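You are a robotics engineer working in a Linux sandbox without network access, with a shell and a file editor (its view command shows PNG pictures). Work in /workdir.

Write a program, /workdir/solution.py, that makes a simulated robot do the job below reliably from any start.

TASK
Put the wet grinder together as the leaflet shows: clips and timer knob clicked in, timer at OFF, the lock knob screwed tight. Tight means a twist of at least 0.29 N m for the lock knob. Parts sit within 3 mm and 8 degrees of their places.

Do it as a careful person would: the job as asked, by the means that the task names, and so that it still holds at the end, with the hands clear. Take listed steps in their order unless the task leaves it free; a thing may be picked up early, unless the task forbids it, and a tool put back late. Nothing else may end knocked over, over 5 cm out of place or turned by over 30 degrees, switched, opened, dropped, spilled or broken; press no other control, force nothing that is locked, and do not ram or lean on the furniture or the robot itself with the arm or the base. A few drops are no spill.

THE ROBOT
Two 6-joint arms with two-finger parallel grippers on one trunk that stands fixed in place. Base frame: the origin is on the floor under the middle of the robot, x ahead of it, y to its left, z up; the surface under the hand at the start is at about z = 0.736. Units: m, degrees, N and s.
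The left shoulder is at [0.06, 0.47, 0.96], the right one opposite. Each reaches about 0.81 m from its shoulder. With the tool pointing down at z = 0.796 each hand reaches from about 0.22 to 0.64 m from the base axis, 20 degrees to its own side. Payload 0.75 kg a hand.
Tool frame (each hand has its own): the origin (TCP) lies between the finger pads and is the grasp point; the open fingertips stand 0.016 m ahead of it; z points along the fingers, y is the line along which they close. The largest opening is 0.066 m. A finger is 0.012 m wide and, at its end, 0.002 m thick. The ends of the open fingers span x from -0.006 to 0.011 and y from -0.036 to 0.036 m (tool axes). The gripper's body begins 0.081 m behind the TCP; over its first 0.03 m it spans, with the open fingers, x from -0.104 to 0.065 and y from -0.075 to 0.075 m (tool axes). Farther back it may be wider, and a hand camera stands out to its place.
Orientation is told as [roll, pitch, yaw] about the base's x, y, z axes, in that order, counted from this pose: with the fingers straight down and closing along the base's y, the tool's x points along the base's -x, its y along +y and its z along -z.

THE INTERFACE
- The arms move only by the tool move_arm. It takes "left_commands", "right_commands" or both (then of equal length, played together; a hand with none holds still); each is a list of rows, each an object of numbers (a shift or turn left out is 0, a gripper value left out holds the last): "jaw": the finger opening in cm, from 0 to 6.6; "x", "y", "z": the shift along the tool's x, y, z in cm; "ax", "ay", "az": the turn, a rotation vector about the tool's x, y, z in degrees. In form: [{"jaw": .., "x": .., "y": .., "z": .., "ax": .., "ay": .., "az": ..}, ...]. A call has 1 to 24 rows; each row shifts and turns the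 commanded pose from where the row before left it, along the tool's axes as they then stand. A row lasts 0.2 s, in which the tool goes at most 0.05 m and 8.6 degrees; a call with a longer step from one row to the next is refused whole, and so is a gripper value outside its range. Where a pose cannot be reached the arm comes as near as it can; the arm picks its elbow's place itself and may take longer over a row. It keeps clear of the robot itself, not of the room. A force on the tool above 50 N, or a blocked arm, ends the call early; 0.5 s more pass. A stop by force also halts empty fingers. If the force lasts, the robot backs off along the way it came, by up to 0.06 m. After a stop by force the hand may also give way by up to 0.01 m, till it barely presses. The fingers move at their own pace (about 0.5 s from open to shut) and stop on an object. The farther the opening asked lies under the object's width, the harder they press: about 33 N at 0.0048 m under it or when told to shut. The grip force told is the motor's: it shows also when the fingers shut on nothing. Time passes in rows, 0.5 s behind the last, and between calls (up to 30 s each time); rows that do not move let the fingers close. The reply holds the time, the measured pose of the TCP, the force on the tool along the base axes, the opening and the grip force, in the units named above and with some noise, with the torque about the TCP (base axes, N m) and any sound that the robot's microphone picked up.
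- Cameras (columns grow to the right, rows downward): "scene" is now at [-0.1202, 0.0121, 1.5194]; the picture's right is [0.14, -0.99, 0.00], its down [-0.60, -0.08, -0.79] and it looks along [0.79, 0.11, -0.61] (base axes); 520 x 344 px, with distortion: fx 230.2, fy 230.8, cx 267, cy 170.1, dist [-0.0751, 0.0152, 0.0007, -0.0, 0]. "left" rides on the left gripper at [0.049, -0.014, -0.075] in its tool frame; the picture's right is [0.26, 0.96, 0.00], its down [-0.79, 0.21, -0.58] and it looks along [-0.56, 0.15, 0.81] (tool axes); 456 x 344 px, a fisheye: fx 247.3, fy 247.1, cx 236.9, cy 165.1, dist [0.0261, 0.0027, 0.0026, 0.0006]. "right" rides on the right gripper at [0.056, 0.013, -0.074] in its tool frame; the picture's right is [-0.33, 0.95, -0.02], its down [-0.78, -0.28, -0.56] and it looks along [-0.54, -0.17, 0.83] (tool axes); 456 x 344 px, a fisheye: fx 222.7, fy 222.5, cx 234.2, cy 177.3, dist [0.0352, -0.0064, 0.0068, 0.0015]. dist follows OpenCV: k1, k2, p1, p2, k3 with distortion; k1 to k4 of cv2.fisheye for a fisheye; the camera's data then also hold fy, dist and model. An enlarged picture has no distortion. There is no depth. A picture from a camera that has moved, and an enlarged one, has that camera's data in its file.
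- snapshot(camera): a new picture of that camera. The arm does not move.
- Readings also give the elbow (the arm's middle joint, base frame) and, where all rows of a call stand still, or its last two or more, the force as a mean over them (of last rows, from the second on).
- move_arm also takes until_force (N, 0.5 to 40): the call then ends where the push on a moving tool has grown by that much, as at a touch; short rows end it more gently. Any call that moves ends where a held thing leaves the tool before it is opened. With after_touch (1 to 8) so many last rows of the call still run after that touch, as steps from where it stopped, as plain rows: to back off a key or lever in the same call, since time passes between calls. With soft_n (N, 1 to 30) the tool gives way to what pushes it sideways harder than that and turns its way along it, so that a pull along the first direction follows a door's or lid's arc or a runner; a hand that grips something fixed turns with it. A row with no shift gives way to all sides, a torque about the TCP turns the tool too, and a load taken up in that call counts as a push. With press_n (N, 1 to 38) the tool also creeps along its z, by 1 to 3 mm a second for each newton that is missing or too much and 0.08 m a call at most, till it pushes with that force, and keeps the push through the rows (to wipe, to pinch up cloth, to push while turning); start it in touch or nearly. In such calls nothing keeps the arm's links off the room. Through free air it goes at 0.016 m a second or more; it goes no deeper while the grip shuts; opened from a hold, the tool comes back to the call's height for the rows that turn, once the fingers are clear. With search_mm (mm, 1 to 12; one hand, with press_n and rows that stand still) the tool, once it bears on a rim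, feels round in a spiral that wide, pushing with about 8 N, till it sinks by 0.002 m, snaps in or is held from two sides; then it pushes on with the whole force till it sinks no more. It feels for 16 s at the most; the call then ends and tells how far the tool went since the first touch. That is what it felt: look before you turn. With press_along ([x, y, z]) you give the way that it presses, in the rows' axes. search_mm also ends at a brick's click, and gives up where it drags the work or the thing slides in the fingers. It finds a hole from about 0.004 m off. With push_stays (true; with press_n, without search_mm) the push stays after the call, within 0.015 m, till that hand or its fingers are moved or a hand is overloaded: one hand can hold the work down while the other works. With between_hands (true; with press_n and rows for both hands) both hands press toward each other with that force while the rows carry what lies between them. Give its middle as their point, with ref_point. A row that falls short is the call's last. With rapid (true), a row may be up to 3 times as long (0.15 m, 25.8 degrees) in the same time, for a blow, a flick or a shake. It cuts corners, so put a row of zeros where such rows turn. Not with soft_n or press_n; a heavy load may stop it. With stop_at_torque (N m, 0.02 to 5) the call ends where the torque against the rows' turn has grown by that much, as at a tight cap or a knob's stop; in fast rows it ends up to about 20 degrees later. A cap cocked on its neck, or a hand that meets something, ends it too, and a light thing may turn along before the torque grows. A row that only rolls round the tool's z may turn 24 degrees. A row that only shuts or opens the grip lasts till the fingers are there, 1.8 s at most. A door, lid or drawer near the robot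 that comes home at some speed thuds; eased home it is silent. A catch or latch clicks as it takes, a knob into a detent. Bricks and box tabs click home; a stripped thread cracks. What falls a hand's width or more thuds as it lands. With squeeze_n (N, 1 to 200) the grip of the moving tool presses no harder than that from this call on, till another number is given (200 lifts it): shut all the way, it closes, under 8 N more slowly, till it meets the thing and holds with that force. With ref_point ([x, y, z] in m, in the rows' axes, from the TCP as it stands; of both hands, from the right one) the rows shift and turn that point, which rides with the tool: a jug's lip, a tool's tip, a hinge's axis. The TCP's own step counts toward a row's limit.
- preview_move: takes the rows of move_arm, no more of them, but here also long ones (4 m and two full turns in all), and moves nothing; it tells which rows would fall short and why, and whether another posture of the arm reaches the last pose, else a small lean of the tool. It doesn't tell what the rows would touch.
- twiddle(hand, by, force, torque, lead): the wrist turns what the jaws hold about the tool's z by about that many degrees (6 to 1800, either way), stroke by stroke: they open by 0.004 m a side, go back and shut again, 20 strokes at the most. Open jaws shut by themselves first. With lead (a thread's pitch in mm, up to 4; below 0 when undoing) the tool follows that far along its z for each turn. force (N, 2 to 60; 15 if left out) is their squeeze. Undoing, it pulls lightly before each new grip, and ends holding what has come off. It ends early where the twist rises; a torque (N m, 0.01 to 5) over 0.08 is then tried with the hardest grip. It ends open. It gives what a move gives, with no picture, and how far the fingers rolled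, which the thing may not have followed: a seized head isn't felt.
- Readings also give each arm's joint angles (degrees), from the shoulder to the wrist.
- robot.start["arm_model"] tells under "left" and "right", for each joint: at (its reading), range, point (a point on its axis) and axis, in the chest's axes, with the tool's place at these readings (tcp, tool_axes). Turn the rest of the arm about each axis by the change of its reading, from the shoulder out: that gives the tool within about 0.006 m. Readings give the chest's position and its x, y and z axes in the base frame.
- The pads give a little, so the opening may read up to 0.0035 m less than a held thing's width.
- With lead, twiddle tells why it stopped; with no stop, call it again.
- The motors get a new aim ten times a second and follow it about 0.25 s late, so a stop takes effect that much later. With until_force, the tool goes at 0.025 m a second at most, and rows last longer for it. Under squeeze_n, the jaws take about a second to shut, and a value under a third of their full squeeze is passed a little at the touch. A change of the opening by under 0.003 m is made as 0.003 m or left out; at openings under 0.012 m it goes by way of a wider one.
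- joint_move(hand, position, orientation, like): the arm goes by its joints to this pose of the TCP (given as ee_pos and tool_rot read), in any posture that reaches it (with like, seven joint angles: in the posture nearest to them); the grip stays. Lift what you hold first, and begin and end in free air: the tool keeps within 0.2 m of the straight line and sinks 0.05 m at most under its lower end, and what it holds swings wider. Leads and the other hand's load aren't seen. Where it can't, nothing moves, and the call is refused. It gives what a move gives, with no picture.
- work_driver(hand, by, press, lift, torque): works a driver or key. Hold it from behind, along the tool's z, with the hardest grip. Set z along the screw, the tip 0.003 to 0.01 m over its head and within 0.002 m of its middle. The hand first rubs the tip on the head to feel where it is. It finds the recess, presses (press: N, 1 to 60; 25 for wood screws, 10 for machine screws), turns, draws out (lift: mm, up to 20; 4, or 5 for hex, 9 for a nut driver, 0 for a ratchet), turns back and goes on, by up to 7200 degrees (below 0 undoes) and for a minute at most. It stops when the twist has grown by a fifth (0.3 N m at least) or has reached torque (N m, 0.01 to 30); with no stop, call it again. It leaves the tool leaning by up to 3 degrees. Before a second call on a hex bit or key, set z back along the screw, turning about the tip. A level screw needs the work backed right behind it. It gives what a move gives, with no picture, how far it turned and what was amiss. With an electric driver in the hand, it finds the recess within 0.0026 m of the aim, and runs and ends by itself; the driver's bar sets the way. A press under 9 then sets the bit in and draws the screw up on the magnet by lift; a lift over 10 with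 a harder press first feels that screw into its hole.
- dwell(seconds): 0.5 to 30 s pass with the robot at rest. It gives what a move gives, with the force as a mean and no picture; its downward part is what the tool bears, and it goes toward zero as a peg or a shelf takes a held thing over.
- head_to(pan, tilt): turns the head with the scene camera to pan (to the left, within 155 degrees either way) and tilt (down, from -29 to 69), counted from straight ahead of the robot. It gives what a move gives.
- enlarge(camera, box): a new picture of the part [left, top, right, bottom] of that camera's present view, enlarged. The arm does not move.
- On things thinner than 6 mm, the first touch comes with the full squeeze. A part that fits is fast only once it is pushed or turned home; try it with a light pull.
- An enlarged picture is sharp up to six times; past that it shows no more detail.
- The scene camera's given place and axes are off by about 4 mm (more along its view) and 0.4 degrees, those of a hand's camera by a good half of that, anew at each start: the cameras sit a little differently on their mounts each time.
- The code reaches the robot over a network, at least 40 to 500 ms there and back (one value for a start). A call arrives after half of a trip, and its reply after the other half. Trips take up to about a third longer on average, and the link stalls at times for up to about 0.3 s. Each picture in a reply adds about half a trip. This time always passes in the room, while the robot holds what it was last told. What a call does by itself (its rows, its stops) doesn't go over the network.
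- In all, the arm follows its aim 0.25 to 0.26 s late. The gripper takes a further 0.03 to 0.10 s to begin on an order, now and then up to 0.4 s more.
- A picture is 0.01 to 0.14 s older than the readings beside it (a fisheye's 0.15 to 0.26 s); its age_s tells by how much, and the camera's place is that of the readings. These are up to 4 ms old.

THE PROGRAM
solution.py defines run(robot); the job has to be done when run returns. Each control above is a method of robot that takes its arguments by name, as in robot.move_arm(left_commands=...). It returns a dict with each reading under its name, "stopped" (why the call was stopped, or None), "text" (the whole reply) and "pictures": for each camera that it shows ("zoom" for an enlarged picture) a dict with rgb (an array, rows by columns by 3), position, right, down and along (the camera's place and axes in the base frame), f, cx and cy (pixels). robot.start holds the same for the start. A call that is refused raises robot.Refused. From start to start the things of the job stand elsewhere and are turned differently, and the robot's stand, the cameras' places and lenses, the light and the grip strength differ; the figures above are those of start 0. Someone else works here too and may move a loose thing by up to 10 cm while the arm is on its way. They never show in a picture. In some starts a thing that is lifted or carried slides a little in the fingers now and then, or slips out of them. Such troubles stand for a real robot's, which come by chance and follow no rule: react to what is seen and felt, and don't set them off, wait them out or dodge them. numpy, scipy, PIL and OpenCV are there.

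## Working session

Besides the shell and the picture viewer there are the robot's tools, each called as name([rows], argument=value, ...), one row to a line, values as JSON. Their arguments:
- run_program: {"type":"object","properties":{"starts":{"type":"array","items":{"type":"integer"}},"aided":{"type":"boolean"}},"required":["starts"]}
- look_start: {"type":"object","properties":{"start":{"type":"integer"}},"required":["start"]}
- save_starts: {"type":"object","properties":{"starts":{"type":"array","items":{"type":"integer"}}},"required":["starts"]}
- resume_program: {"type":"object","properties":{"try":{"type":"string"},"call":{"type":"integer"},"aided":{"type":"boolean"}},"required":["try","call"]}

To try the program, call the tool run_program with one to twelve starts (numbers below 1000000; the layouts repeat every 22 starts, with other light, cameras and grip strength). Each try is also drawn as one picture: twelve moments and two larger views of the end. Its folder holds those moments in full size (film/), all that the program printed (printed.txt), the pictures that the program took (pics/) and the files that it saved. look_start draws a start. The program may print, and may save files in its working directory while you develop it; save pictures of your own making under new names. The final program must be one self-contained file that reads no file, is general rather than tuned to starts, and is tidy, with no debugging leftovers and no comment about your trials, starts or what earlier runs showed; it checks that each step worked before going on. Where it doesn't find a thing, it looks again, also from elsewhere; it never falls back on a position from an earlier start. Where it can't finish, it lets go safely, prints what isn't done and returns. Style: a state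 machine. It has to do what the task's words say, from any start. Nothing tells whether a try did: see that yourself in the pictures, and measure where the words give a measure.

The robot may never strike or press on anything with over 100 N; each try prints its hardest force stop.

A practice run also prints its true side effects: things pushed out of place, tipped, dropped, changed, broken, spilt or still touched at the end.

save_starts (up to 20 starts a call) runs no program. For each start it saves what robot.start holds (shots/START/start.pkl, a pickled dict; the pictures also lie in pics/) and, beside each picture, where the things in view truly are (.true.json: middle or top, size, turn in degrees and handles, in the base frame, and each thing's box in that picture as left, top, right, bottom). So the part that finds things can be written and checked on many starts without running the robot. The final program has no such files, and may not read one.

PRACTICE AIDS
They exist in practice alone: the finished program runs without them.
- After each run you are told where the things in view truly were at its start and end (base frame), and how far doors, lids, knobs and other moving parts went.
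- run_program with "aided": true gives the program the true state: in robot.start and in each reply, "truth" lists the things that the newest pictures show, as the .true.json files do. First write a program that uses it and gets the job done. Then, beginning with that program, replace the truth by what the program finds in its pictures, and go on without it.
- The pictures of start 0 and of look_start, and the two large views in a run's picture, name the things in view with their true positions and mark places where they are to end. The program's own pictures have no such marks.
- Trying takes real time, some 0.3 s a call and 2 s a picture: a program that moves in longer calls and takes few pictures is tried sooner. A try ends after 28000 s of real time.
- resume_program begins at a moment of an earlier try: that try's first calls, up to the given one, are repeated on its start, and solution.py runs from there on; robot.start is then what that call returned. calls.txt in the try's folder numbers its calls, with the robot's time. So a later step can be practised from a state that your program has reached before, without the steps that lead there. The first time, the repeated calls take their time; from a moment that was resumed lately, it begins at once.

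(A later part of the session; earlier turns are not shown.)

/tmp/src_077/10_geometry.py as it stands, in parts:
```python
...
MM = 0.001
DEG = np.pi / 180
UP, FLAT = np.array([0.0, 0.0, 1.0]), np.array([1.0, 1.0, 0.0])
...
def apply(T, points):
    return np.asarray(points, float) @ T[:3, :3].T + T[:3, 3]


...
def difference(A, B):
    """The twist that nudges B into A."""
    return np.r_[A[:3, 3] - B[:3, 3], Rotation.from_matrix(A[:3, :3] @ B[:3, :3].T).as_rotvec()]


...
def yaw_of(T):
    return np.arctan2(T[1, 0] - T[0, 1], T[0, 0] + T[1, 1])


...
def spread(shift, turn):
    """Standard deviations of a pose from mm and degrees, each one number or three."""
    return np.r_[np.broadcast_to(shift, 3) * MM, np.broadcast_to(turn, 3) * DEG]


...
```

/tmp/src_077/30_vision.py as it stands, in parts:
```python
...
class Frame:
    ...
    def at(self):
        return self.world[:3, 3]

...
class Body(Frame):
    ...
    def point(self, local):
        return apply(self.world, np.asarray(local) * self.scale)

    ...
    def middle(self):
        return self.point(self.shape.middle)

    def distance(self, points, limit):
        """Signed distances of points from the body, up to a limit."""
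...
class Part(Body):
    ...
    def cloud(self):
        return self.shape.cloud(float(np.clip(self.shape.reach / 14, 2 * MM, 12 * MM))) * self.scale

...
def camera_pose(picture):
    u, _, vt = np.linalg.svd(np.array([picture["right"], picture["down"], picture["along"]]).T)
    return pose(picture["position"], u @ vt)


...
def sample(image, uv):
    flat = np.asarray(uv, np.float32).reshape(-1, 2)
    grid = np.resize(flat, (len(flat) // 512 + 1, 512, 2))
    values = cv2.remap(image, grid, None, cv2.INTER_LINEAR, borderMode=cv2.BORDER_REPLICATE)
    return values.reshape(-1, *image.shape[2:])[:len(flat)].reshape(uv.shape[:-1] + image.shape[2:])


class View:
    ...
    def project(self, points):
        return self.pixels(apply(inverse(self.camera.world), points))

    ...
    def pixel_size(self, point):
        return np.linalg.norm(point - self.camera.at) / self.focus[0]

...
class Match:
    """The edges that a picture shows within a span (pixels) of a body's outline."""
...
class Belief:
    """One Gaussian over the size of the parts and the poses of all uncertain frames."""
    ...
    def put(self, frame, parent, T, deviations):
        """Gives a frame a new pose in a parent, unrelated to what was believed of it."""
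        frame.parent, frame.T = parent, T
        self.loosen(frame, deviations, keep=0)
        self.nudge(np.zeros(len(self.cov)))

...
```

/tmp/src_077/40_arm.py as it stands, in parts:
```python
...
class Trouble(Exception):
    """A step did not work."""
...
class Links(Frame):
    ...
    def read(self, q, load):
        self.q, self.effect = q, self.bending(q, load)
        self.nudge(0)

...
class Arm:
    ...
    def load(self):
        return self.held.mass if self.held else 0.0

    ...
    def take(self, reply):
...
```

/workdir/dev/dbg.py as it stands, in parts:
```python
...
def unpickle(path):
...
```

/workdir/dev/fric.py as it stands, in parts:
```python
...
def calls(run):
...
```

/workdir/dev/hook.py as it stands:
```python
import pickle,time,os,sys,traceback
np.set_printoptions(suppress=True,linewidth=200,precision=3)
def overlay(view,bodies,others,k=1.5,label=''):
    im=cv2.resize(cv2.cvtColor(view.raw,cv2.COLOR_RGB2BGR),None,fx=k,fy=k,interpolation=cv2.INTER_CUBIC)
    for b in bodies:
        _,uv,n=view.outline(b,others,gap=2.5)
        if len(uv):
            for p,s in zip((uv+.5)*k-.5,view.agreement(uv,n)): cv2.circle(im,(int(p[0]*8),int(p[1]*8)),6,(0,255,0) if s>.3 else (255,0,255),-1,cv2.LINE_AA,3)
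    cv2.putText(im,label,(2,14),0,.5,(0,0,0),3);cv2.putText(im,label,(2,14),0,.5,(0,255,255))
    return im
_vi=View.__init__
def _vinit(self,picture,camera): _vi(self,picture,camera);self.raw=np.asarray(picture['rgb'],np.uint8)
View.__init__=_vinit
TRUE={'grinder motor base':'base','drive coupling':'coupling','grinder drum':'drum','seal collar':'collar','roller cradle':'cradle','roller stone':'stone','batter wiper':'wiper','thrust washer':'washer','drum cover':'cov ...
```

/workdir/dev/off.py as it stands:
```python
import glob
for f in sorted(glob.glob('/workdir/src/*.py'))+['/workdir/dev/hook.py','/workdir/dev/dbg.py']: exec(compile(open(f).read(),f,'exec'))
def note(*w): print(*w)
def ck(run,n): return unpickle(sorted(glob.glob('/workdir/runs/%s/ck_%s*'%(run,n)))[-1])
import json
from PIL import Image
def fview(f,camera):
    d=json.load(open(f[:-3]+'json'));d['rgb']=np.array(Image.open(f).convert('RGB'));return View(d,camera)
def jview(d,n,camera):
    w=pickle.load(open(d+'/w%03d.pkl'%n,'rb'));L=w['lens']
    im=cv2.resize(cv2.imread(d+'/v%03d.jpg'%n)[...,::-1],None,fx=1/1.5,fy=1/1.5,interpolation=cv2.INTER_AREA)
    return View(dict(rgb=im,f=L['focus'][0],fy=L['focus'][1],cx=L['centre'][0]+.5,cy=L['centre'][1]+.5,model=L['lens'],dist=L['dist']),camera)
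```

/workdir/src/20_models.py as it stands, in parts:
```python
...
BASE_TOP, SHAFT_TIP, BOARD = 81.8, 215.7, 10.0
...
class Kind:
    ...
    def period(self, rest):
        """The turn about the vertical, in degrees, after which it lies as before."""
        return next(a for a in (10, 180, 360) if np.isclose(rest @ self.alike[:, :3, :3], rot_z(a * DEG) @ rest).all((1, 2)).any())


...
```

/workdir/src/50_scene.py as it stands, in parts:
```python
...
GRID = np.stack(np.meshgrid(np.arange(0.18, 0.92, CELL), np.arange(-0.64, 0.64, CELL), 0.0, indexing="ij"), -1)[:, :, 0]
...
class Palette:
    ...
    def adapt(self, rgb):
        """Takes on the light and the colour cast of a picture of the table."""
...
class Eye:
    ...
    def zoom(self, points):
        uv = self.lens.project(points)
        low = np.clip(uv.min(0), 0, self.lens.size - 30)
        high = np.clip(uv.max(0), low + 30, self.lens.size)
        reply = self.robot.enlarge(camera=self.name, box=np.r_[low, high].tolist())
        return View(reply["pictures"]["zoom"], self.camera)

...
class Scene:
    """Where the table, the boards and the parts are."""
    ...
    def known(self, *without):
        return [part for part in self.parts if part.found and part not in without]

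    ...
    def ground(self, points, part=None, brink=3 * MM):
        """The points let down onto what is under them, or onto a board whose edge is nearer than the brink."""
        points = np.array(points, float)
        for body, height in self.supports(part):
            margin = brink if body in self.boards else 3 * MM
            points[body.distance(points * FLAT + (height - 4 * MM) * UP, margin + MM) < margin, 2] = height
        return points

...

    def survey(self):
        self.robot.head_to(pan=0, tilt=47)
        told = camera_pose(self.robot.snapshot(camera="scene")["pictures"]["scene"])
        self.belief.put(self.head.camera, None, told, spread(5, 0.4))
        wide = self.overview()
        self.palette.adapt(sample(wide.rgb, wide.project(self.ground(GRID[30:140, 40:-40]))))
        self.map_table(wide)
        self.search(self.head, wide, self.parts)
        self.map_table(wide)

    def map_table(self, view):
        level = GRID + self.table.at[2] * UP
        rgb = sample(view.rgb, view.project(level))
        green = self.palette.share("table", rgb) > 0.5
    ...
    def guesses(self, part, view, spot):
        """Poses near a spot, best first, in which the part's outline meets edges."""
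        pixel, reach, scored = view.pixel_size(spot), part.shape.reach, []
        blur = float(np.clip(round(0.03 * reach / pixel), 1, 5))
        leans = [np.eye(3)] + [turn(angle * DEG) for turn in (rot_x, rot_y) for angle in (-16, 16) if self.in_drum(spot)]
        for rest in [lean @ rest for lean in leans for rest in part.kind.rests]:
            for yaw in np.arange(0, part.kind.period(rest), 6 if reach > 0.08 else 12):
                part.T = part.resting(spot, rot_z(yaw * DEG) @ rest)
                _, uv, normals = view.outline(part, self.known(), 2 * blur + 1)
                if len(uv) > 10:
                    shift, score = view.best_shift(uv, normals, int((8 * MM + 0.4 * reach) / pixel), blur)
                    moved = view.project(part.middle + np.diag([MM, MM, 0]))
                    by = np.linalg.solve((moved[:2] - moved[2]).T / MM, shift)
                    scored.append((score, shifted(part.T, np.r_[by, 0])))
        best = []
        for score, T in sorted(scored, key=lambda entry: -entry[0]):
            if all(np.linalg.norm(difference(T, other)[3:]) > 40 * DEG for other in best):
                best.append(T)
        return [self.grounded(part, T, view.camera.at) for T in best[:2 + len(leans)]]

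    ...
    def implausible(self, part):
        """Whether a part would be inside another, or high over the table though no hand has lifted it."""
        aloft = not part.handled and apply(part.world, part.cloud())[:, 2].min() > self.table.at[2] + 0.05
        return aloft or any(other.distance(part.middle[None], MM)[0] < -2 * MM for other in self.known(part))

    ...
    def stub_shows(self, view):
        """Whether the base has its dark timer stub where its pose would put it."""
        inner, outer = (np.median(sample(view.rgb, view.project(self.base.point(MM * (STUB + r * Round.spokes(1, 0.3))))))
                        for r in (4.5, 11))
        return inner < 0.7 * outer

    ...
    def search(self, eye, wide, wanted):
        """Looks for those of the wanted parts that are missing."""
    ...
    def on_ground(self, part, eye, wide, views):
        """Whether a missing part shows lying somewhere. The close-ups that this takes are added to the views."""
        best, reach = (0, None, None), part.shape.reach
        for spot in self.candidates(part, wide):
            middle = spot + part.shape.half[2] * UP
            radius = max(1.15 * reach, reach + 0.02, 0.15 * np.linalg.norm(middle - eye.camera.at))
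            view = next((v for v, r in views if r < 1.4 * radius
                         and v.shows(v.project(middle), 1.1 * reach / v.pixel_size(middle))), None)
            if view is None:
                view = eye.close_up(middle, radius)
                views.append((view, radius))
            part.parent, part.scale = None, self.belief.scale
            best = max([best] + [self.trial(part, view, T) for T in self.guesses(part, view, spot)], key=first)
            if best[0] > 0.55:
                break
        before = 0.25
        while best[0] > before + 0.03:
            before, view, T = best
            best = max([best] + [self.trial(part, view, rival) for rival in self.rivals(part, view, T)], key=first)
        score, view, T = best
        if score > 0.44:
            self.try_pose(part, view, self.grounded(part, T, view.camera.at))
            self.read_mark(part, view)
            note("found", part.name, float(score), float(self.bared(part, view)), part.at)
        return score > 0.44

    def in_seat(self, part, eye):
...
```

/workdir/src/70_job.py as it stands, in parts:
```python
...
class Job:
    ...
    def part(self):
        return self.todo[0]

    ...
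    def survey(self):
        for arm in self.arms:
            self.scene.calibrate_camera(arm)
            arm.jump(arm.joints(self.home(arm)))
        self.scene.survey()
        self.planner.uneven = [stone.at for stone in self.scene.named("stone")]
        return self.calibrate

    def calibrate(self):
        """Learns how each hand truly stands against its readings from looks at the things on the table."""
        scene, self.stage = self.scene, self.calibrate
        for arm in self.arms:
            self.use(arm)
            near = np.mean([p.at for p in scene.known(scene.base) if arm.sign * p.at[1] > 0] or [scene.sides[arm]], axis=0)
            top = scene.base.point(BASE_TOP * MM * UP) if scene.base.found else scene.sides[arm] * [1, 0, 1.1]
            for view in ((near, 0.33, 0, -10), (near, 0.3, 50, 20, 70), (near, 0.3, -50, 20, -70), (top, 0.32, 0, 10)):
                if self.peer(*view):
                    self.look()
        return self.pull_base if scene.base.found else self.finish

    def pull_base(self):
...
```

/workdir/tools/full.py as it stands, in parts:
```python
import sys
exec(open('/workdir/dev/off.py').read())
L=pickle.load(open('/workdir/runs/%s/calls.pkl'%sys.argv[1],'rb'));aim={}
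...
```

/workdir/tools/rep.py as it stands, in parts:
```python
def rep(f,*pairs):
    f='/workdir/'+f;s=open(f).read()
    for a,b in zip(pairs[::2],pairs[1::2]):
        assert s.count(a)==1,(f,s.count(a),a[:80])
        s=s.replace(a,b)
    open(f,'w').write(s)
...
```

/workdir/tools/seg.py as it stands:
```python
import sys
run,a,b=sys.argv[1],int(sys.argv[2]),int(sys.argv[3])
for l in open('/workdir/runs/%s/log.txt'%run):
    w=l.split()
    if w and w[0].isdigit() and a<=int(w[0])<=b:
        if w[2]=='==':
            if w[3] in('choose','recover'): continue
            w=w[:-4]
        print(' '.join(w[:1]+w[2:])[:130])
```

View /tmp/m.jpg

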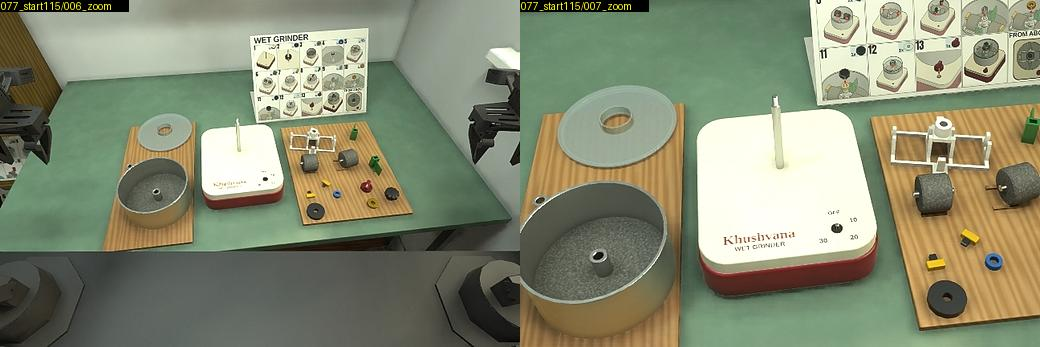

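```bash
cd /workdir && cat > dev/sv.py <<'E'
exec(open('/workdir/dev/off.py').read())
Belief.observe=_ob
import sys,os
def fresh(run):
    d='/workdir/runs/'+run;J=ck(run,'000_survey');S=J.scene;J2=unpickle(sorted(glob.glob(d+'/ck_*calibrate*'))[0])
    for a,b in zip(J.arms,J2.arms): a.take(b.reply)
    S.belief.put(S.head.camera,None,camera_pose(json.load(open(d+'/pics/005_scene.json'))),spread(5,.4))
    wide=fview(d+'/pics/006_zoom.png',S.head.camera)
    S.palette.adapt(sample(wide.rgb, wide.project(S.ground(GRID[30:140, 40:-40]))));S.map_table(wide)
    Z=[fview(f,S.head.camera) for f in sorted(glob.glob(d+'/pics/0[01]*zoom.png')) if 6<int(os.path.basename(f)[:3])<=J2.robot.n]
    def close_up(p,r):
        return min(Z,key=lambda v:np.linalg.norm(v.project(p)-v.size/2)/200+abs(np.log(v.pixel_size(p)*172/r)))
    S.head.close_up=close_up
    return J,S,wide,J2
E
cat > /tmp/t.py <<'E'
exec(open('/workdir/dev/sv.py').read())
J,S,wide,J2=fresh('077_start115')
_t=Scene.trial
def trial(s,p,v,T):
    r=_t(s,p,v,T);print('  ',T[:3,3].round(3),round(yaw_of(T)/DEG),'->',r[2][:3,3].round(3),round(yaw_of(r[2])/DEG),round(r[0],2));return r
Scene.trial=trial
_c=Scene.candidates
def cand(s,p,v): r=_c(s,p,v);print(r.round(3),s.palette.centres[:3].round(2),s.palette.wood_light);return r
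Scene.candidates=cand
S.search(S.head,wide,S.parts[:1])
v=S.head.close_up(S.base.middle,.25)
cv2.imwrite('/tmp/m.jpg',overlay(v,[S.base],[],label=''))
print(v.rgb[180,260])
E
python /tmp/t.py
```

```text
[[ 0.454  0.057  0.74 ]
 [ 0.805 -0.221  0.74 ]
 [ 0.557  0.296  0.75 ]] [[ 0.2  -0.46]
 [-0.25 -0.23]
 [-0.02 -0.13]] 168.38985863707074
   [0.477 0.074 0.74 ] 96 -> [0.468 0.08  0.741] 97 0.3
   [0.479 0.034 0.74 ] -84 -> [0.473 0.037 0.741] -83 0.3
   [0.497 0.068 0.74 ] 6 -> [0.521 0.074 0.746] 8 0.55
   [ 0.796 -0.272  0.74 ] 180 -> [ 0.789 -0.263  0.738] 177 0.19
   [ 0.842 -0.272  0.74 ] 0 -> [ 0.833 -0.263  0.737] -3 0.17
   [ 0.785 -0.219  0.74 ] -84 -> [ 0.796 -0.215  0.739] -83 0.18
   [0.485 0.348 0.75 ] 96 -> [0.487 0.355 0.749] 97 0.13
   [0.46  0.284 0.75 ] -174 -> [0.466 0.29  0.745] -173 0.18
   [0.503 0.289 0.75 ] 6 -> [0.505 0.295 0.745] 7 0.18
   [0.521 0.07  0.746] -4 -> [0.52  0.064 0.746] -6 0.15
   [0.52  0.078 0.746] 20 -> [0.513 0.073 0.749] 16 0.12
   [0.499 0.091 0.746] 98 -> [0.504 0.08  0.751] 96 0.13
   [0.482 0.07  0.746] -172 -> [0.481 0.076 0.75 ] -173 0.18
   [0.504 0.052 0.746] -82 -> [0.505 0.053 0.741] -82 0.18
   [0.521 0.074 0.746] -4 -> [0.519 0.074 0.747] -6 0.1
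   [0.521 0.074 0.746] 20 -> [0.513 0.069 0.748] 14 0.13
   [0.521 0.074 0.746] 98 -> [0.511 0.077 0.746] 100 0.11
   [0.521 0.074 0.746] -172 -> [0.509 0.078 0.749] -173 0.15
   [0.521 0.074 0.746] -82 -> [0.512 0.066 0.747] -82 0.15
   [0.501 0.072 0.746] 8 -> [0.504 0.073 0.75 ] 8 0.26
   [0.54  0.076 0.746] 8 -> [0.543 0.077 0.75 ] 7 0.15
found base 0.5489305197277538 0.0 [0.525 0.075 0.747]
[254.631 254.801 235.218]
```

```bash
cd /workdir && cat >> /tmp/t.py <<'E'
print(S.belief.scale,S.table.at,difference(S.head.camera.T,camera_pose(json.load(open('/workdir/runs/077_start115/pics/005_scene.json'))))/spread(1,1),S.stub_shows(v),Match(v,S.base,[],2).score)
E
python /tmp/t.py | tail -1; grep -i -A3 "truly\|base" runs/077_start115/printed.txt | head -8 | cut -c1-300
```

```text
1.0321307552544947 [-0.    -0.     0.744] [-0.043 -0.071 -1.716 -0.03  -0.064 -0.001] False 0.29025377680951825
the base is not where it was
the base is not where it was
the base is not where it was
the base is not where it was
the base is not where it was
the base is not where it was
the coupling is not where it was
the coupling does not go into its place
```

View /tmp/m.jpg

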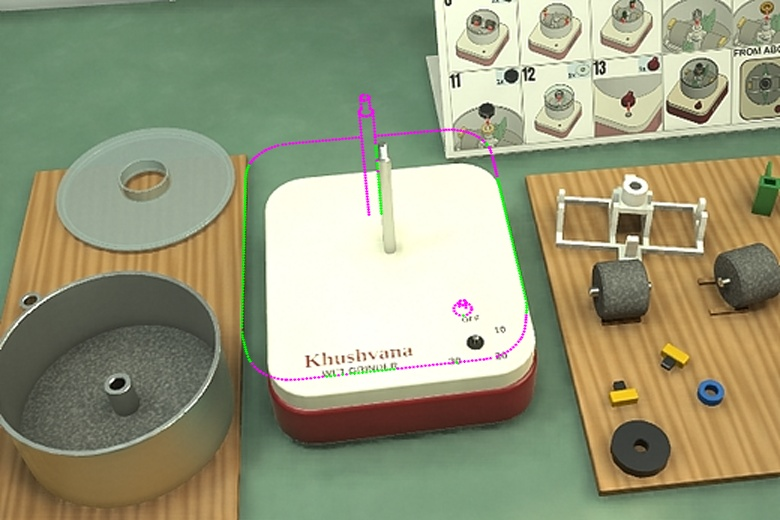

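```bash
cd /workdir && cat > /tmp/e.py <<'E'
from rep import rep
rep('src/50_scene.py','''    def survey(self):
        self.robot.head_to(pan=0, tilt=47)
''','''    def survey(self, pan):
        """Finds the base, which tells the table's height and the size of the parts, and then all else."""
        self.robot.head_to(pan=pan, tilt=47)
''','''        self.map_table(wide)
        self.search(self.head, wide, self.parts)
        self.map_table(wide)
''','''        self.map_table(wide)
        for wanted in ([self.base], self.parts):
            self.search(self.head, wide, wanted)
            if not self.base.found:
                raise Trouble("the base is not to be seen")
            self.map_table(wide)
''','''        for rest in [lean @ rest for lean in leans for rest in part.kind.rests]:
            for yaw in np.arange(0, part.kind.period(rest), 6 if reach > 0.08 else 12):
                part.T''','''        sizes = (0.965, 1.035, 1) if part is self.base else (1,)
        for size, rest in [(size, lean @ rest) for size in sizes for lean in leans for rest in part.kind.rests]:
            part.parent, part.scale = None, size * self.belief.scale
            for yaw in np.arange(0, part.kind.period(rest), 6 if reach > 0.08 else 12):
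                part.T''','''            part.parent, part.scale = None, self.belief.scale
            best = max(''','''            best = max(''','''        score, view, T = best
        if score > 0.44:
''','''        score, view, T = best
        found = score > (0.62 if part is self.base else 0.44)
        if found:
''','''        return score > 0.44
''','''        return found
''','''        aloft = not part.handled and apply(part.world, part.cloud())[:, 2].min() > self.table.at[2] + 0.05
        return aloft or any(other.distance(part.middle[None], MM)[0] < -2 * MM for other in self.known(part))''',
'''        points = apply(part.world, part.cloud())
        aloft = not part.handled and points[:, 2].min() > self.table.at[2] + 0.05
        return aloft or any(other.distance(part.middle[None], MM)[0] < -2 * MM or (other.distance(points, MM) < MM).mean() > 0.7
                            for other in self.known(part))''')
rep('src/70_job.py','''        self.scene.survey()
''','''        self.scene.survey(pan=2 * self.setbacks * (-1) ** self.setbacks)
''','''            top = scene.base.point(BASE_TOP * MM * UP) if scene.base.found else scene.sides[arm] * [1, 0, 1.1]
''','''            top = scene.base.point(BASE_TOP * MM * UP)
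''','''        return self.pull_base if scene.base.found else self.finish
''','''        return self.pull_base
''')
E
PYTHONPATH=tools python /tmp/e.py
cat > /tmp/t.py <<'E'
exec(open('/workdir/dev/sv.py').read())
import time
sc=[]
def note(*w): sc.append(w[2])
runs=[os.path.basename(os.path.dirname(os.path.dirname(f))) for f in sorted(glob.glob('/workdir/runs/07*/pics/007_zoom.png'))][int(sys.argv[1])::2]
for r in runs:
    try: J,S,wide,J2=fresh(r)
    except Exception as e: continue
    t=time.time();sc.clear();S.search(S.head,wide,S.parts[:1])
    print(r,S.base.found,np.round(sc,2),(difference(S.base.world,J2.scene.base.world)/spread(1,1))[[0,1,5]].round(0),round(S.belief.scale,3),'%.0fs'%(time.time()-t),flush=True)
E
export OMP_NUM_THREADS=1 OPENBLAS_NUM_THREADS=1; (python /tmp/t.py 0 > /tmp/o0 2>&1 & python /tmp/t.py 1 > /tmp/o1 2>&1; wait); cat /tmp/o0 /tmp/o1 | sort
```

```text
071_start75 True [0.84] [-1.  0. -0.] 1.016 3s
071_start76 True [0.85] [-1. -0.  0.] 1.018 3s
071_start77 True [0.83] [ 0.  0. -0.] 0.999 3s
071_start78 True [0.86] [-9. -3.  0.] 1.008 3s
071_start80 True [0.87] [ 3. -2.  0.] 1.017 3s
073_start82 True [0.83] [-3. -1. -0.] 1.013 3s
073_start83 True [0.84] [-1.  1. -0.] 0.989 3s
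073_start84 True [0.84] [-4.  1. -0.] 1.021 3s
073_start85 True [0.86] [-27.   5.   0.] 1.024 3s
073_start87 True [0.83] [-1. -2.  0.] 1.011 3s
073_start95 True [0.86] [ 0.  2. -0.] 0.965 3s
074_start106 True [0.84] [-3.  2. -0.] 1.021 7s
074_start107 True [0.85] [ 1.  2. -0.] 1.023 3s
074_start85 True [0.86] [-28.   5.   1.] 1.025 3s
074_start86 True [0.86] [-0.  1. -0.] 0.974 3s
076_start108 True [0.87] [-2. -1. -0.] 0.971 3s
076_start109 True [0.86] [ 1. -2.  0.] 1.014 3s
076_start111 True [0.83] [-1.  1. -0.] 1.001 3s
076_start112 True [0.83] [-0.  1. -0.] 0.969 3s
076_start113 True [0.84] [ 1. -1.  0.] 0.985 3s
077_start114 True [0.84] [ 0.  2. -0.] 1.008 3s
077_start115 True [0.85] [-21. -18.   1.] 0.974 3s
077_start118 True [0.85] [-2.  1. -0.] 1.008 3s
077_start119 True [0.86] [ 3. -2.  0.] 1.022 3s
077_start120 True [0.84] [ 0. -0.  0.] 1.015 3s
```

```bash
cd /workdir && sed -i 's/(0.62 if part is self.base else 0.44)/(0.68 if part is self.base else 0.44)/' src/50_scene.py && python tools/seg.py 074_start85 0 22 | cut -c1-100 | head -24; cat > /tmp/t.py <<'E'
exec(open('/workdir/dev/sv.py').read())
for r in ('074_start85','071_start78','077_start115'):
    J,S,wide,J2=fresh(r);J3=unpickle(sorted(glob.glob('/workdir/runs/'+r+'/ck_*pull_base*'))[0])
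    print(r,J2.scene.base.at,J2.belief.scale,J3.scene.base.at,J3.belief.scale)
    for w in([S.base],S.parts):
        S.search(S.head,wide,w);S.map_table(wide);print(S.base.at,S.belief.scale)
E
python /tmp/t.py | cut -c1-110
```

```text
0 == survey coupling
13 == calibrate coupling
15 look 4 base:0.24/76
17 look 5 base:0.32/118 wipe:0.16/17
19 look 5 base:0.55/55 wipe:0.27/13
21 look 9 base:0.30/400 coup:0.79/54 clip:0.06/17
074_start85 [ 0.552 -0.097  0.746] 1.0233625231929278 [ 0.553 -0.097  0.744] 1.0197313273304827
found base 0.8641497756702582 0.0 [ 0.524 -0.092  0.743]
[ 0.524 -0.092  0.743] 1.0246503176526298
found drum 0.869443547417556 0.0 [0.354 0.189 0.753]
found cover 0.8242202259570656 0.0 [0.692 0.201 0.753]
found stone 0.666704677522482 0.0 [ 0.522 -0.395  0.782]
found stone 0.6184627123032903 0.0 [ 0.513 -0.302  0.782]
found coupling 0.7971779509158914 0.0 [ 0.362 -0.289  0.753]
found wiper 0.6741440495136534 0.0 [ 0.545 -0.493  0.753]
found wiper 0.641953842757293 0.0 [ 0.678 -0.456  0.753]
found lock knob 0.7346604037887579 0.0 [ 0.403 -0.53   0.753]
found timer knob 0.6895714913556282 0.0 [ 0.443 -0.464  0.753]
found washer 0.8241265263556016 0.0 [ 0.388 -0.465  0.753]
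found sleeve 0.4697456489497401 0.0 [0.518 0.255 0.753]
found clip 0.699027629755512 0.0 [ 0.427 -0.335  0.757]
found clip 0.6212508530363597 0.0 [ 0.421 -0.291  0.757]
found collar 0.8490334978561599 0.0 [ 0.372 -0.369  0.752]
[ 0.524 -0.092  0.742] 1.022933376580937
071_start78 [0.524 0.004 0.744] 1.0116891396042356 [0.521 0.006 0.748] 1.006894797874424
found base 0.856544191667839 0.0 [0.515 0.001 0.741]
[0.515 0.001 0.741] 1.00842433864829
found drum 0.8410526259028189 0.0 [0.458 0.287 0.752]
found cover 0.5402876818843285 0.0 [0.74  0.313 0.756]
found cradle 0.7487603788517493 0.0 [ 0.629 -0.218  0.755]
found stone 0.5971786216345542 0.0 [ 0.524 -0.308  0.783]
found stone 0.5773406156268146 0.017750776072183557 [ 0.513 -0.202  0.783]
found coupling 0.9026542869305758 0.0 [ 0.412 -0.214  0.754]
found wiper 0.7454903772530291 0.0 [ 0.537 -0.377  0.754]
found wiper 0.7912007235497135 0.0 [ 0.627 -0.359  0.754]
found lock knob 0.7360459065415775 0.0 [ 0.396 -0.398  0.754]
found timer knob 0.7300298322148356 0.0 [ 0.465 -0.407  0.754]
found washer 0.8425603383759911 0.0 [ 0.351 -0.367  0.754]
found clip 0.6150729624583607 0.0 [ 0.4   -0.273  0.758]
found clip 0.7070637051490405 0.0 [ 0.469 -0.269  0.758]
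found collar 0.8486931603471033 0.0 [ 0.346 -0.324  0.753]
[0.524 0.004 0.744] 1.0117059577651033
077_start115 [0.52  0.079 0.747] 1.0272774109246983 [0.528 0.075 0.743] 1.0295762526974799
found base 0.8523666593314906 0.0 [0.499 0.061 0.737]
[0.499 0.061 0.737] 0.9739820280721769
found drum 0.8673358171336777 0.0 [0.367 0.288 0.747]
found cover 0.8237530961612879 0.0 [0.649 0.332 0.747]
found cradle 0.7301983465182383 0.0 [ 0.594 -0.178  0.747]
found stone 0.6570950464366988 0.0 [ 0.506 -0.28   0.774]
found stone 0.6031743402375708 0.03369675373306003 [ 0.489 -0.155  0.774]
found coupling 0.8721795645820287 0.0 [ 0.328 -0.157  0.747]
found wiper 0.7762022204009197 0.0 [ 0.498 -0.361  0.747]
found wiper 0.7851050295913915 0.0 [ 0.621 -0.322  0.747]
found lock knob 0.7438070595526837 0.0 [ 0.378 -0.381  0.747]
found timer knob 0.7363661554610361 0.0 [ 0.411 -0.319  0.747]
found washer 0.8289968295061979 0.0 [ 0.356 -0.325  0.747]
found sleeve 0.5042395906953151 0.0 [0.482 0.405 0.747]
found clip 0.6515671574674472 0.0 [ 0.397 -0.146  0.751]
found clip 0.6047578963201288 0.0 [ 0.414 -0.191  0.751]
found collar 0.8309610523241343 0.0 [ 0.386 -0.228  0.746]
[0.5   0.061 0.737] 0.9741057801007788
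```

```bash
cd /workdir && cat > /tmp/sl.py <<'E'
import glob,os,re,pickle,numpy as np
n=0
for d in sorted(glob.glob('/workdir/runs/0[567]*_start*')):
    if not os.path.exists(d+'/log.txt') or not os.path.exists(d+'/calls.pkl') or not os.path.exists(d+'/start.pkl'): continue
    n+=1
    L=open(d+'/log.txt').read().splitlines();C={c[0]:c for c in pickle.load(open(d+'/calls.pkl','rb'))}
    st=None;done=any('verify' in l for l in L)
    for i,l in enumerate(L):
        w=l.split()
        if len(w)<4: continue
        if w[2]=='==' and w[3]!='recover': st=w[3]
        if w[2]=='width': t0=int(w[1][:-1]);c0=int(w[0])
        if 'slipped out' in l:
            c=C[int(w[0])];s='left' if 'left_commands' in c[2] or c[2].get('hand')=='left' else 'right'
            nx=[x for x in L[i:] if 'tick_off' in x]
            print(os.path.basename(d),w[4],st,'dt',int(w[1][:-1])-t0,'calls',int(w[0])-c0,np.round(c[3][s+'_ee_pos'],2),'recovered' if nx else 'LOST','done' if done else '')
print(n)
E
python /tmp/sl.py
```

```text
056_start13 drum pick dt 2 calls 1 [0.37 0.33 0.84] recovered done
060_start46 washer pick dt 2 calls 1 [ 0.41 -0.28  0.8 ] recovered done
073_start84 drum carry dt 7 calls 2 [ 0.24 -0.27  0.87] LOST 
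073_start84 drum carry dt 6 calls 2 [ 0.25 -0.27  0.87] LOST 
074_start107 stone carry dt 4 calls 2 [ 0.52 -0.31  0.91] recovered 
076_start108 cradle carry dt 3 calls 2 [ 0.68 -0.28  0.95] recovered done
076_start109 washer carry dt 4 calls 2 [ 0.32 -0.4   0.95] recovered done
076_start110 cover draw_near dt 3 calls 1 [0.77 0.28 0.8 ] recovered done
077_start116 clip set_aside dt 15 calls 5 [ 0.37 -0.03  1.  ] LOST 
55
```

```bash
cd /workdir; cat /tmp/x.py; python tools/build.py dev/hook.py dev/dbg.py /tmp/x.py
```

```text
STOP=lambda s,p:False
2861 lines, longest 320
```

run_program(starts=[121,122,123,124,125,128,129])

```text
start 121: the program ran to its end; ended at 1366 s after 590 calls; force stops 0; side effects: none; picture: runs/078_start121/film.png
truly, at the start (base frame, m): grinder motor base middle [0.596, -0.011, 0.853], turned -83.0 degrees; drive coupling middle [0.359, -0.193, 0.76], turned 165.0 degrees; grinder drum middle [0.48, 0.319, 0.799], turned -44.0 degrees; seal collar middle [0.349, -0.269, 0.759], turned 68.0 degrees; roller cradle middle [0.651, -0.256, 0.786], turned -149.0 degrees; roller stone middle [0.52, -0.213, 0.782], turned 90.0 degrees; batter wiper middle [0.603, -0.367, 0.776], turned -175.0 degrees; roller stone middle [0.519, -0.306, 0.782], turned 90.0 degrees; batter wiper middle [0.516, -0.383, 0.776], turned -80.0 degrees; pressure sleeve middle [0.614, 0.384, 0.765], turned 67.0 degrees; thrust washer middle [0.374, -0.339, 0.759], turned -29.0 degrees; drum cover middle [0.725, 0.28, 0.767], turned -136.0 degrees; axle clip middle [0.45, -0.187, 0.759], turned 94.0 degrees; axle clip middle [0.416, -0.228, 0.759], turned 102.0 degrees; lock knob middle [0.354, -0.398, 0.768], turned -10.0 degrees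; timer knob middle [0.431, -0.374, 0.766], turned 67.0 degrees
truly, at the end (base frame, m): grinder motor base middle [0.445, -0.008, 0.853], turned -79.0 degrees; grinder drum middle [0.466, -0.004, 0.882], turned -91.0 degrees; roller cradle middle [0.466, -0.004, 0.89], turned -80.0 degrees; roller stone middle [0.458, 0.041, 0.878], turned 100.0 degrees; batter wiper middle [0.527, 0.006, 0.887], turned -80.0 degrees; roller stone middle [0.475, -0.049, 0.878], turned 100.0 degrees; batter wiper middle [0.406, -0.014, 0.887], turned 99.0 degrees; pressure sleeve middle [0.466, -0.004, 0.931], turned 38.0 degrees; thrust washer middle [0.466, -0.004, 0.945], turned 62.0 degrees; drum cover middle [0.467, -0.005, 0.932], turned -167.0 degrees; axle clip middle [0.454, 0.068, 0.897], turned -81.0 degrees; axle clip middle [0.479, -0.076, 0.897], turned 99.0 degrees; lock knob middle [0.466, -0.004, 0.963], turned 31.0 degrees; timer knob middle [0.36, -0.088, 0.84], turned -79.0 degrees; parts board middle [0.518, -0.302, 0.752], turned -90.0 degrees
The grinder is put together.
left: []

start 122: the program ran to its end; ended at 1222 s after 545 calls; force stops 0; side effects: none; picture: runs/078_start122/film.png
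truly, at the start (base frame, m): grinder motor base middle [0.495, 0.005, 0.855], turned -84.0 degrees; drive coupling middle [0.404, -0.21, 0.761], turned 39.0 degrees; grinder drum middle [0.457, 0.293, 0.801], turned 75.0 degrees; seal collar middle [0.341, -0.32, 0.76], turned 55.0 degrees; roller cradle middle [0.621, -0.213, 0.787], turned 85.0 degrees; roller stone middle [0.506, -0.198, 0.783], turned 96.0 degrees; batter wiper middle [0.605, -0.363, 0.777], turned 126.0 degrees; roller stone middle [0.517, -0.304, 0.783], turned 96.0 degrees; batter wiper middle [0.534, -0.389, 0.777], turned -166.0 degrees; thrust washer middle [0.346, -0.363, 0.76], turned 150.0 degrees; drum cover middle [0.733, 0.317, 0.767], turned 42.0 degrees; axle clip middle [0.451, -0.266, 0.76], turned 9.0 degrees; axle clip middle [0.403, -0.275, 0.76], turned 146.0 degrees; lock knob middle [0.39, -0.394, 0.77], turned 152.0 degrees; timer knob middle [0.459, -0.402, 0.768], turned 122.0 degrees; parts board middle [0.517, -0.298, 0.752], turned -84.0 degrees
truly, at the end (base frame, m): grinder motor base middle [0.407, -0.011, 0.855], turned -88.0 degrees; grinder drum middle [0.428, -0.011, 0.884], turned 16.0 degrees; seal collar middle [0.428, -0.011, 0.893], turned 19.0 degrees; roller cradle middle [0.427, -0.011, 0.892], turned 93.0 degrees; roller stone middle [0.425, 0.035, 0.881], turned 93.0 degrees; batter wiper middle [0.49, -0.008, 0.889], turned -89.0 degrees; roller stone middle [0.429, -0.057, 0.881], turned 93.0 degrees; batter wiper middle [0.365, -0.014, 0.889], turned 93.0 degrees; pressure sleeve middle [0.428, -0.011, 0.934], turned -66.0 degrees; thrust washer middle [0.428, -0.011, 0.948], turned -96.0 degrees; drum cover middle [0.428, -0.011, 0.935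], turned 7.0 degrees; axle clip middle [0.424, 0.063, 0.899], turned -87.0 degrees; axle clip middle [0.431, -0.085, 0.899], turned 92.0 degrees; lock knob middle [0.428, -0.011, 0.966], turned 73.0 degrees; timer knob middle [0.309, -0.078, 0.842], turned -89.0 degrees; parts board middle [0.517, -0.298, 0.752], turned -84.0 degrees
The grinder is put together.
left: []

start 123: the program ran to its end; ended at 1048 s after 547 calls; force stops 0; side effects: none; picture: runs/078_start123/film.png
truly, at the start (base frame, m): grinder motor base middle [0.513, -0.013, 0.857], turned 84.0 degrees; drive coupling middle [0.365, -0.192, 0.763], turned 116.0 degrees; grinder drum middle [0.37, 0.324, 0.802], turned 8.0 degrees; seal collar middle [0.474, -0.402, 0.762], turned -3.0 degrees; roller cradle middle [0.643, -0.262, 0.789], turned 54.0 degrees; roller stone middle [0.517, -0.218, 0.785], turned 88.0 degrees; batter wiper middle [0.625, -0.384, 0.778], turned -178.0 degrees; roller stone middle [0.514, -0.328, 0.785], turned 80.0 degrees; batter wiper middle [0.536, -0.394, 0.778], turned -137.0 degrees; pressure sleeve middle [0.56, 0.352, 0.767], turned 65.0 degrees; thrust washer middle [0.377, -0.308, 0.761], turned -108.0 degrees; drum cover middle [0.68, 0.264, 0.77], turned -109.0 degrees; axle clip middle [0.451, -0.227, 0.762], turned -119.0 degrees; axle clip middle [0.455, -0.281, 0.762], turned 116.0 degrees; lock knob middle [0.293, -0.371, 0.762], turned 75.0 degrees; timer knob middle [0.428, -0.351, 0.769], turned -34.0 degrees
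truly, at the end (base frame, m): grinder motor base middle [0.412, -0.046, 0.857], turned 90.0 degrees; grinder drum middle [0.39, -0.045, 0.887], turned -23.0 degrees; seal collar middle [0.39, -0.046, 0.895], turned 51.0 degrees; roller cradle middle [0.391, -0.046, 0.895], turned 90.0 degrees; roller stone middle [0.39, 0.0, 0.883], turned 90.0 degrees; batter wiper middle [0.328, -0.046, 0.892], turned 90.0 degrees; roller stone middle [0.391, -0.092, 0.883], turned -90.0 degrees; batter wiper middle [0.453, -0.046, 0.892], turned -90.0 degrees; pressure sleeve middle [0.39, -0.046, 0.937], turned 5.0 degrees; thrust washer middle [0.39, -0.046, 0.951], turned -129.0 degrees; drum cover middle [0.391, -0.045, 0.937], turned -145.0 degrees; axle clip middle [0.39, -0.12, 0.902], turned 88.0 degrees; axle clip middle [0.391, 0.028, 0.902], turned -89.0 degrees; lock knob middle [0.39, -0.046, 0.969], turned -94.0 degrees; timer knob middle [0.512, 0.018, 0.845], turned 91.0 degrees; parts board middle [0.515, -0.325, 0.754], turned -90.0 degrees
The grinder is put together.
left: []

start 124: the program ran to its end; ended at 1186 s after 560 calls; force stops 0; side effects: none; picture: runs/078_start124/film.png
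truly, at the start (base frame, m): grinder motor base middle [0.557, 0.007, 0.849], turned 96.0 degrees; drive coupling middle [0.432, -0.193, 0.755], turned -83.0 degrees; grinder drum middle [0.466, 0.245, 0.794], turned 131.0 degrees; seal collar middle [0.421, -0.262, 0.754], turned -108.0 degrees; roller cradle middle [0.69, -0.247, 0.781], turned 79.0 degrees; roller stone middle [0.572, -0.22, 0.777], turned -88.0 degrees; batter wiper middle [0.702, -0.395, 0.77], turned -10.0 degrees; roller stone middle [0.578, -0.31, 0.778], turned 80.0 degrees; batter wiper middle [0.587, -0.414, 0.77], turned -4.0 degrees; thrust washer middle [0.412, -0.362, 0.753], turned 128.0 degrees; drum cover middle [0.696, 0.29, 0.762], turned 122.0 degrees; axle clip middle [0.512, -0.215, 0.754], turned -53.0 degrees; axle clip middle [0.481, -0.305, 0.761], turned 69.0 degrees; lock knob middle [0.375, -0.416, 0.753], turned -67.0 degrees; timer knob middle [0.495, -0.388, 0.761], turned 117.0 degrees; parts board middle [0.577, -0.322, 0.746], turned -88.0 degrees
truly, at the end (base frame, m): grinder motor base middle [0.451, 0.005, 0.849], turned 97.0 degrees; grinder drum middle [0.43, 0.002, 0.879], turned 106.0 degrees; seal collar middle [0.43, 0.003, 0.888], turned -6.0 degrees; roller cradle middle [0.43, 0.003, 0.887], turned -82.0 degrees; roller stone middle [0.424, 0.049, 0.875], turned 98.0 degrees; batter wiper middle [0.367, -0.006, 0.884], turned 98.0 degrees; roller stone middle [0.436, -0.044, 0.875], turned 98.0 degrees; batter wiper middle [0.493, 0.011, 0.884], turned -83.0 degrees; pressure sleeve middle [0.43, 0.003, 0.929], turned 43.0 degrees; thrust washer middle [0.43, 0.003, 0.943], turned -145.0 degrees; drum cover middle [0.431, 0.003, 0.93],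 turned 79.0 degrees; axle clip middle [0.42, 0.077, 0.894], turned -85.0 degrees; axle clip middle [0.44, -0.071, 0.894], turned 99.0 degrees; lock knob middle [0.43, 0.003, 0.962], turned -27.0 degrees; timer knob middle [0.543, 0.083, 0.836], turned 98.0 degrees
the left arm was stopped: stopped in row 17 (left hand): the arm was blocked; the commanded pose is now the measured one
the right arm was stopped: stopped in row 4 (right hand): the held thing left the tool; the commanded pose is now the measured one
The grinder is put together.
left: []

start 125: the program ran to its end; ended at 1384 s after 679 calls; force stops 0; side effects: none; picture: runs/078_start125/film.png
truly, at the start (base frame, m): grinder motor base middle [0.5, 0.139, 0.852], turned -82.0 degrees; drive coupling middle [0.358, -0.034, 0.758], turned 107.0 degrees; grinder drum middle [0.396, 0.438, 0.797], turned -178.0 degrees; seal collar middle [0.495, -0.262, 0.757], turned 113.0 degrees; roller cradle middle [0.637, -0.122, 0.785], turned 154.0 degrees; roller stone middle [0.508, -0.068, 0.78], turned 91.0 degrees; batter wiper middle [0.646, -0.273, 0.774], turned 117.0 degrees; roller stone middle [0.51, -0.175, 0.78], turned 91.0 degrees; batter wiper middle [0.574, -0.242, 0.774], turned -86.0 degrees; pressure sleeve middle [0.538, 0.524, 0.762], turned -159.0 degrees; thrust washer middle [0.414, -0.161, 0.757], turned -145.0 degrees; drum cover middle [0.743, 0.401, 0.765], turned 38.0 degrees; axle clip middle [0.411, -0.052, 0.757], turned -47.0 degrees; axle clip middle [0.419, -0.101, 0.757], turned -141.0 degrees; lock knob middle [0.381, -0.271, 0.766], turned -123.0 degrees; timer knob middle [0.426, -0.237, 0.765], turned -98.0 degrees
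truly, at the end (base frame, m): grinder motor base middle [0.362, 0.123, 0.852], turned -84.0 degrees; grinder drum middle [0.384, 0.125, 0.882], turned 134.0 degrees; roller cradle middle [0.383, 0.125, 0.89], turned -84.0 degrees; roller stone middle [0.387, 0.079, 0.879], turned 96.0 degrees; batter wiper middle [0.32, 0.118, 0.887], turned 96.0 degrees; roller stone middle [0.377, 0.171, 0.878], turned -84.0 degrees; batter wiper middle [0.445, 0.132, 0.887], turned -84.0 degrees; pressure sleeve middle [0.384, 0.126, 0.932], turned 136.0 degrees; thrust washer middle [0.383, 0.126, 0.946], turned -40.0 degrees; drum cover middle [0.385, 0.125, 0.933], turned 7.0 degrees; axle clip middle [0.375, 0.199, 0.897], turned -81.0 degrees; axle clip middle [0.391, 0.052, 0.897], turned 95.0 degrees; lock knob middle [0.383, 0.126, 0.965], turned 74.0 degrees; timer knob middle [0.269, 0.049, 0.84], turned -84.0 degrees; parts board middle [0.504, 0.413, 0.747], turned -87.0 degrees
the fingers did not get hold of the cradle
no good hold brings the clip to its place
The grinder is put together.
left: []

start 128: the program ran to its end; ended at 1007 s after 513 calls; force stops 1, the hardest at 50 N; side effects: none; picture: runs/078_start128/film.png
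truly, at the start (base frame, m): grinder motor base middle [0.554, -0.011, 0.86], turned -105.0 degrees; drive coupling middle [0.382, -0.214, 0.766], turned -161.0 degrees; grinder drum middle [0.476, 0.286, 0.806], turned -35.0 degrees; seal collar middle [0.316, -0.255, 0.755], turned -128.0 degrees; roller cradle middle [0.608, -0.27, 0.792], turned 73.0 degrees; roller stone middle [0.508, -0.219, 0.788], turned 86.0 degrees; batter wiper middle [0.642, -0.418, 0.781], turned -69.0 degrees; roller stone middle [0.501, -0.314, 0.788], turned 86.0 degrees; batter wiper middle [0.497, -0.401, 0.781], turned 47.0 degrees; thrust washer middle [0.37, -0.298, 0.764], turned -117.0 degrees; drum cover middle [0.759, 0.244, 0.773], turned -173.0 degrees; axle clip middle [0.444, -0.214, 0.772], turned 116.0 degrees; axle clip middle [0.446, -0.263, 0.772], turned 25.0 degrees; lock knob middle [0.284, -0.374, 0.764], turned 177.0 degrees; timer knob middle [0.411, -0.361, 0.772], turned 165.0 degrees; parts board middle [0.503, -0.309, 0.757], turned -94.0 degrees
truly, at the end (base frame, m): grinder motor base middle [0.411, 0.0, 0.86], turned -102.0 degrees; grinder drum middle [0.432, -0.005, 0.89], turned -63.0 degrees; seal collar middle [0.433, -0.005, 0.899], turned -72.0 degrees; roller cradle middle [0.432, -0.006, 0.899], turned 77.0 degrees; roller stone middle [0.442, 0.04, 0.887], turned 77.0 degrees; batter wiper middle [0.494, -0.02, 0.895], turned -103.0 degrees; roller stone middle [0.422, -0.051, 0.887], turned 77.0 degrees; batter wiper middle [0.37, 0.009, 0.895], turned 77.0 degrees; pressure sleeve middle [0.432, -0.006, 0.941], turned 56.0 degrees; thrust washer middle [0.432, -0.005, 0.955], turned -158.0 degrees; drum cover middle [0.433,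 -0.006, 0.941], turned 160.0 degrees; axle clip middle [0.449, 0.067, 0.906], turned 77.0 degrees; axle clip middle [0.415, -0.078, 0.906], turned 76.0 degrees; lock knob middle [0.432, -0.005, 0.974], turned 46.0 degrees; timer knob middle [0.298, -0.042, 0.848], turned -103.0 degrees; parts board middle [0.503, -0.309, 0.757], turned -94.0 degrees
the right arm was stopped: stopped in row 4 (right hand): the force on the tool passed its limit at 50 N (the readings are from after the stop); the commanded pose is now the measured one
the fingers did not get hold of the cover
The grinder is put together.
left: []

start 129: the program ran to its end; ended at 1065 s after 530 calls; force stops 0; side effects: none; picture: runs/078_start129/film.png
truly, at the start (base frame, m): grinder motor base middle [0.506, -0.103, 0.853], turned -87.0 degrees; drive coupling middle [0.364, -0.299, 0.758], turned 175.0 degrees; grinder drum middle [0.359, 0.182, 0.796], turned -161.0 degrees; seal collar middle [0.374, -0.379, 0.757], turned -159.0 degrees; roller cradle middle [0.634, -0.344, 0.785], turned -111.0 degrees; roller stone middle [0.516, -0.313, 0.781], turned 95.0 degrees; batter wiper middle [0.678, -0.485, 0.774], turned 170.0 degrees; roller stone middle [0.525, -0.407, 0.781], turned 98.0 degrees; batter wiper middle [0.547, -0.522, 0.774], turned 178.0 degrees; thrust washer middle [0.39, -0.476, 0.756], turned 140.0 degrees; drum cover middle [0.699, 0.192, 0.764], turned 58.0 degrees; axle clip middle [0.436, -0.302, 0.757], turned 173.0 degrees; axle clip middle [0.421, -0.338, 0.757], turned -38.0 degrees; lock knob middle [0.405, -0.542, 0.766], turned -99.0 degrees; timer knob middle [0.445, -0.475, 0.764], turned 1.0 degrees; parts board middle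 [0.491, 0.177, 0.746], turned -85.0 degrees
truly, at the end (base frame, m): grinder motor base middle [0.358, -0.086, 0.853], turned -82.0 degrees; grinder drum middle [0.379, -0.082, 0.883], turned 112.0 degrees; seal collar middle [0.379, -0.083, 0.892], turned -121.0 degrees; roller cradle middle [0.38, -0.083, 0.891], turned -84.0 degrees; roller stone middle [0.385, -0.128, 0.88], turned -83.0 degrees; batter wiper middle [0.443, -0.076, 0.888], turned -85.0 degrees; roller stone middle [0.375, -0.035, 0.88], turned 96.0 degrees; batter wiper middle [0.316, -0.09, 0.888], turned 96.0 degrees; pressure sleeve middle [0.38, -0.083, 0.934], turned -128.0 degrees; thrust washer middle [0.38, -0.083, 0.948], turned 138.0 degrees; drum cover middle [0.379, -0.082, 0.935], turned 19.0 degrees; axle clip middle [0.388, -0.158, 0.899], turned 96.0 degrees; axle clip middle [0.372, -0.008, 0.899], turned -84.0 degrees; lock knob middle [0.379, -0.083, 0.967], turned 42.0 degrees; timer knob middle [0.265, -0.165, 0.84], turned -81.0 degrees; parts board middle [0.525, -0.412, 0.749], turned -85.0 degrees
The grinder is put together.
left: []
```

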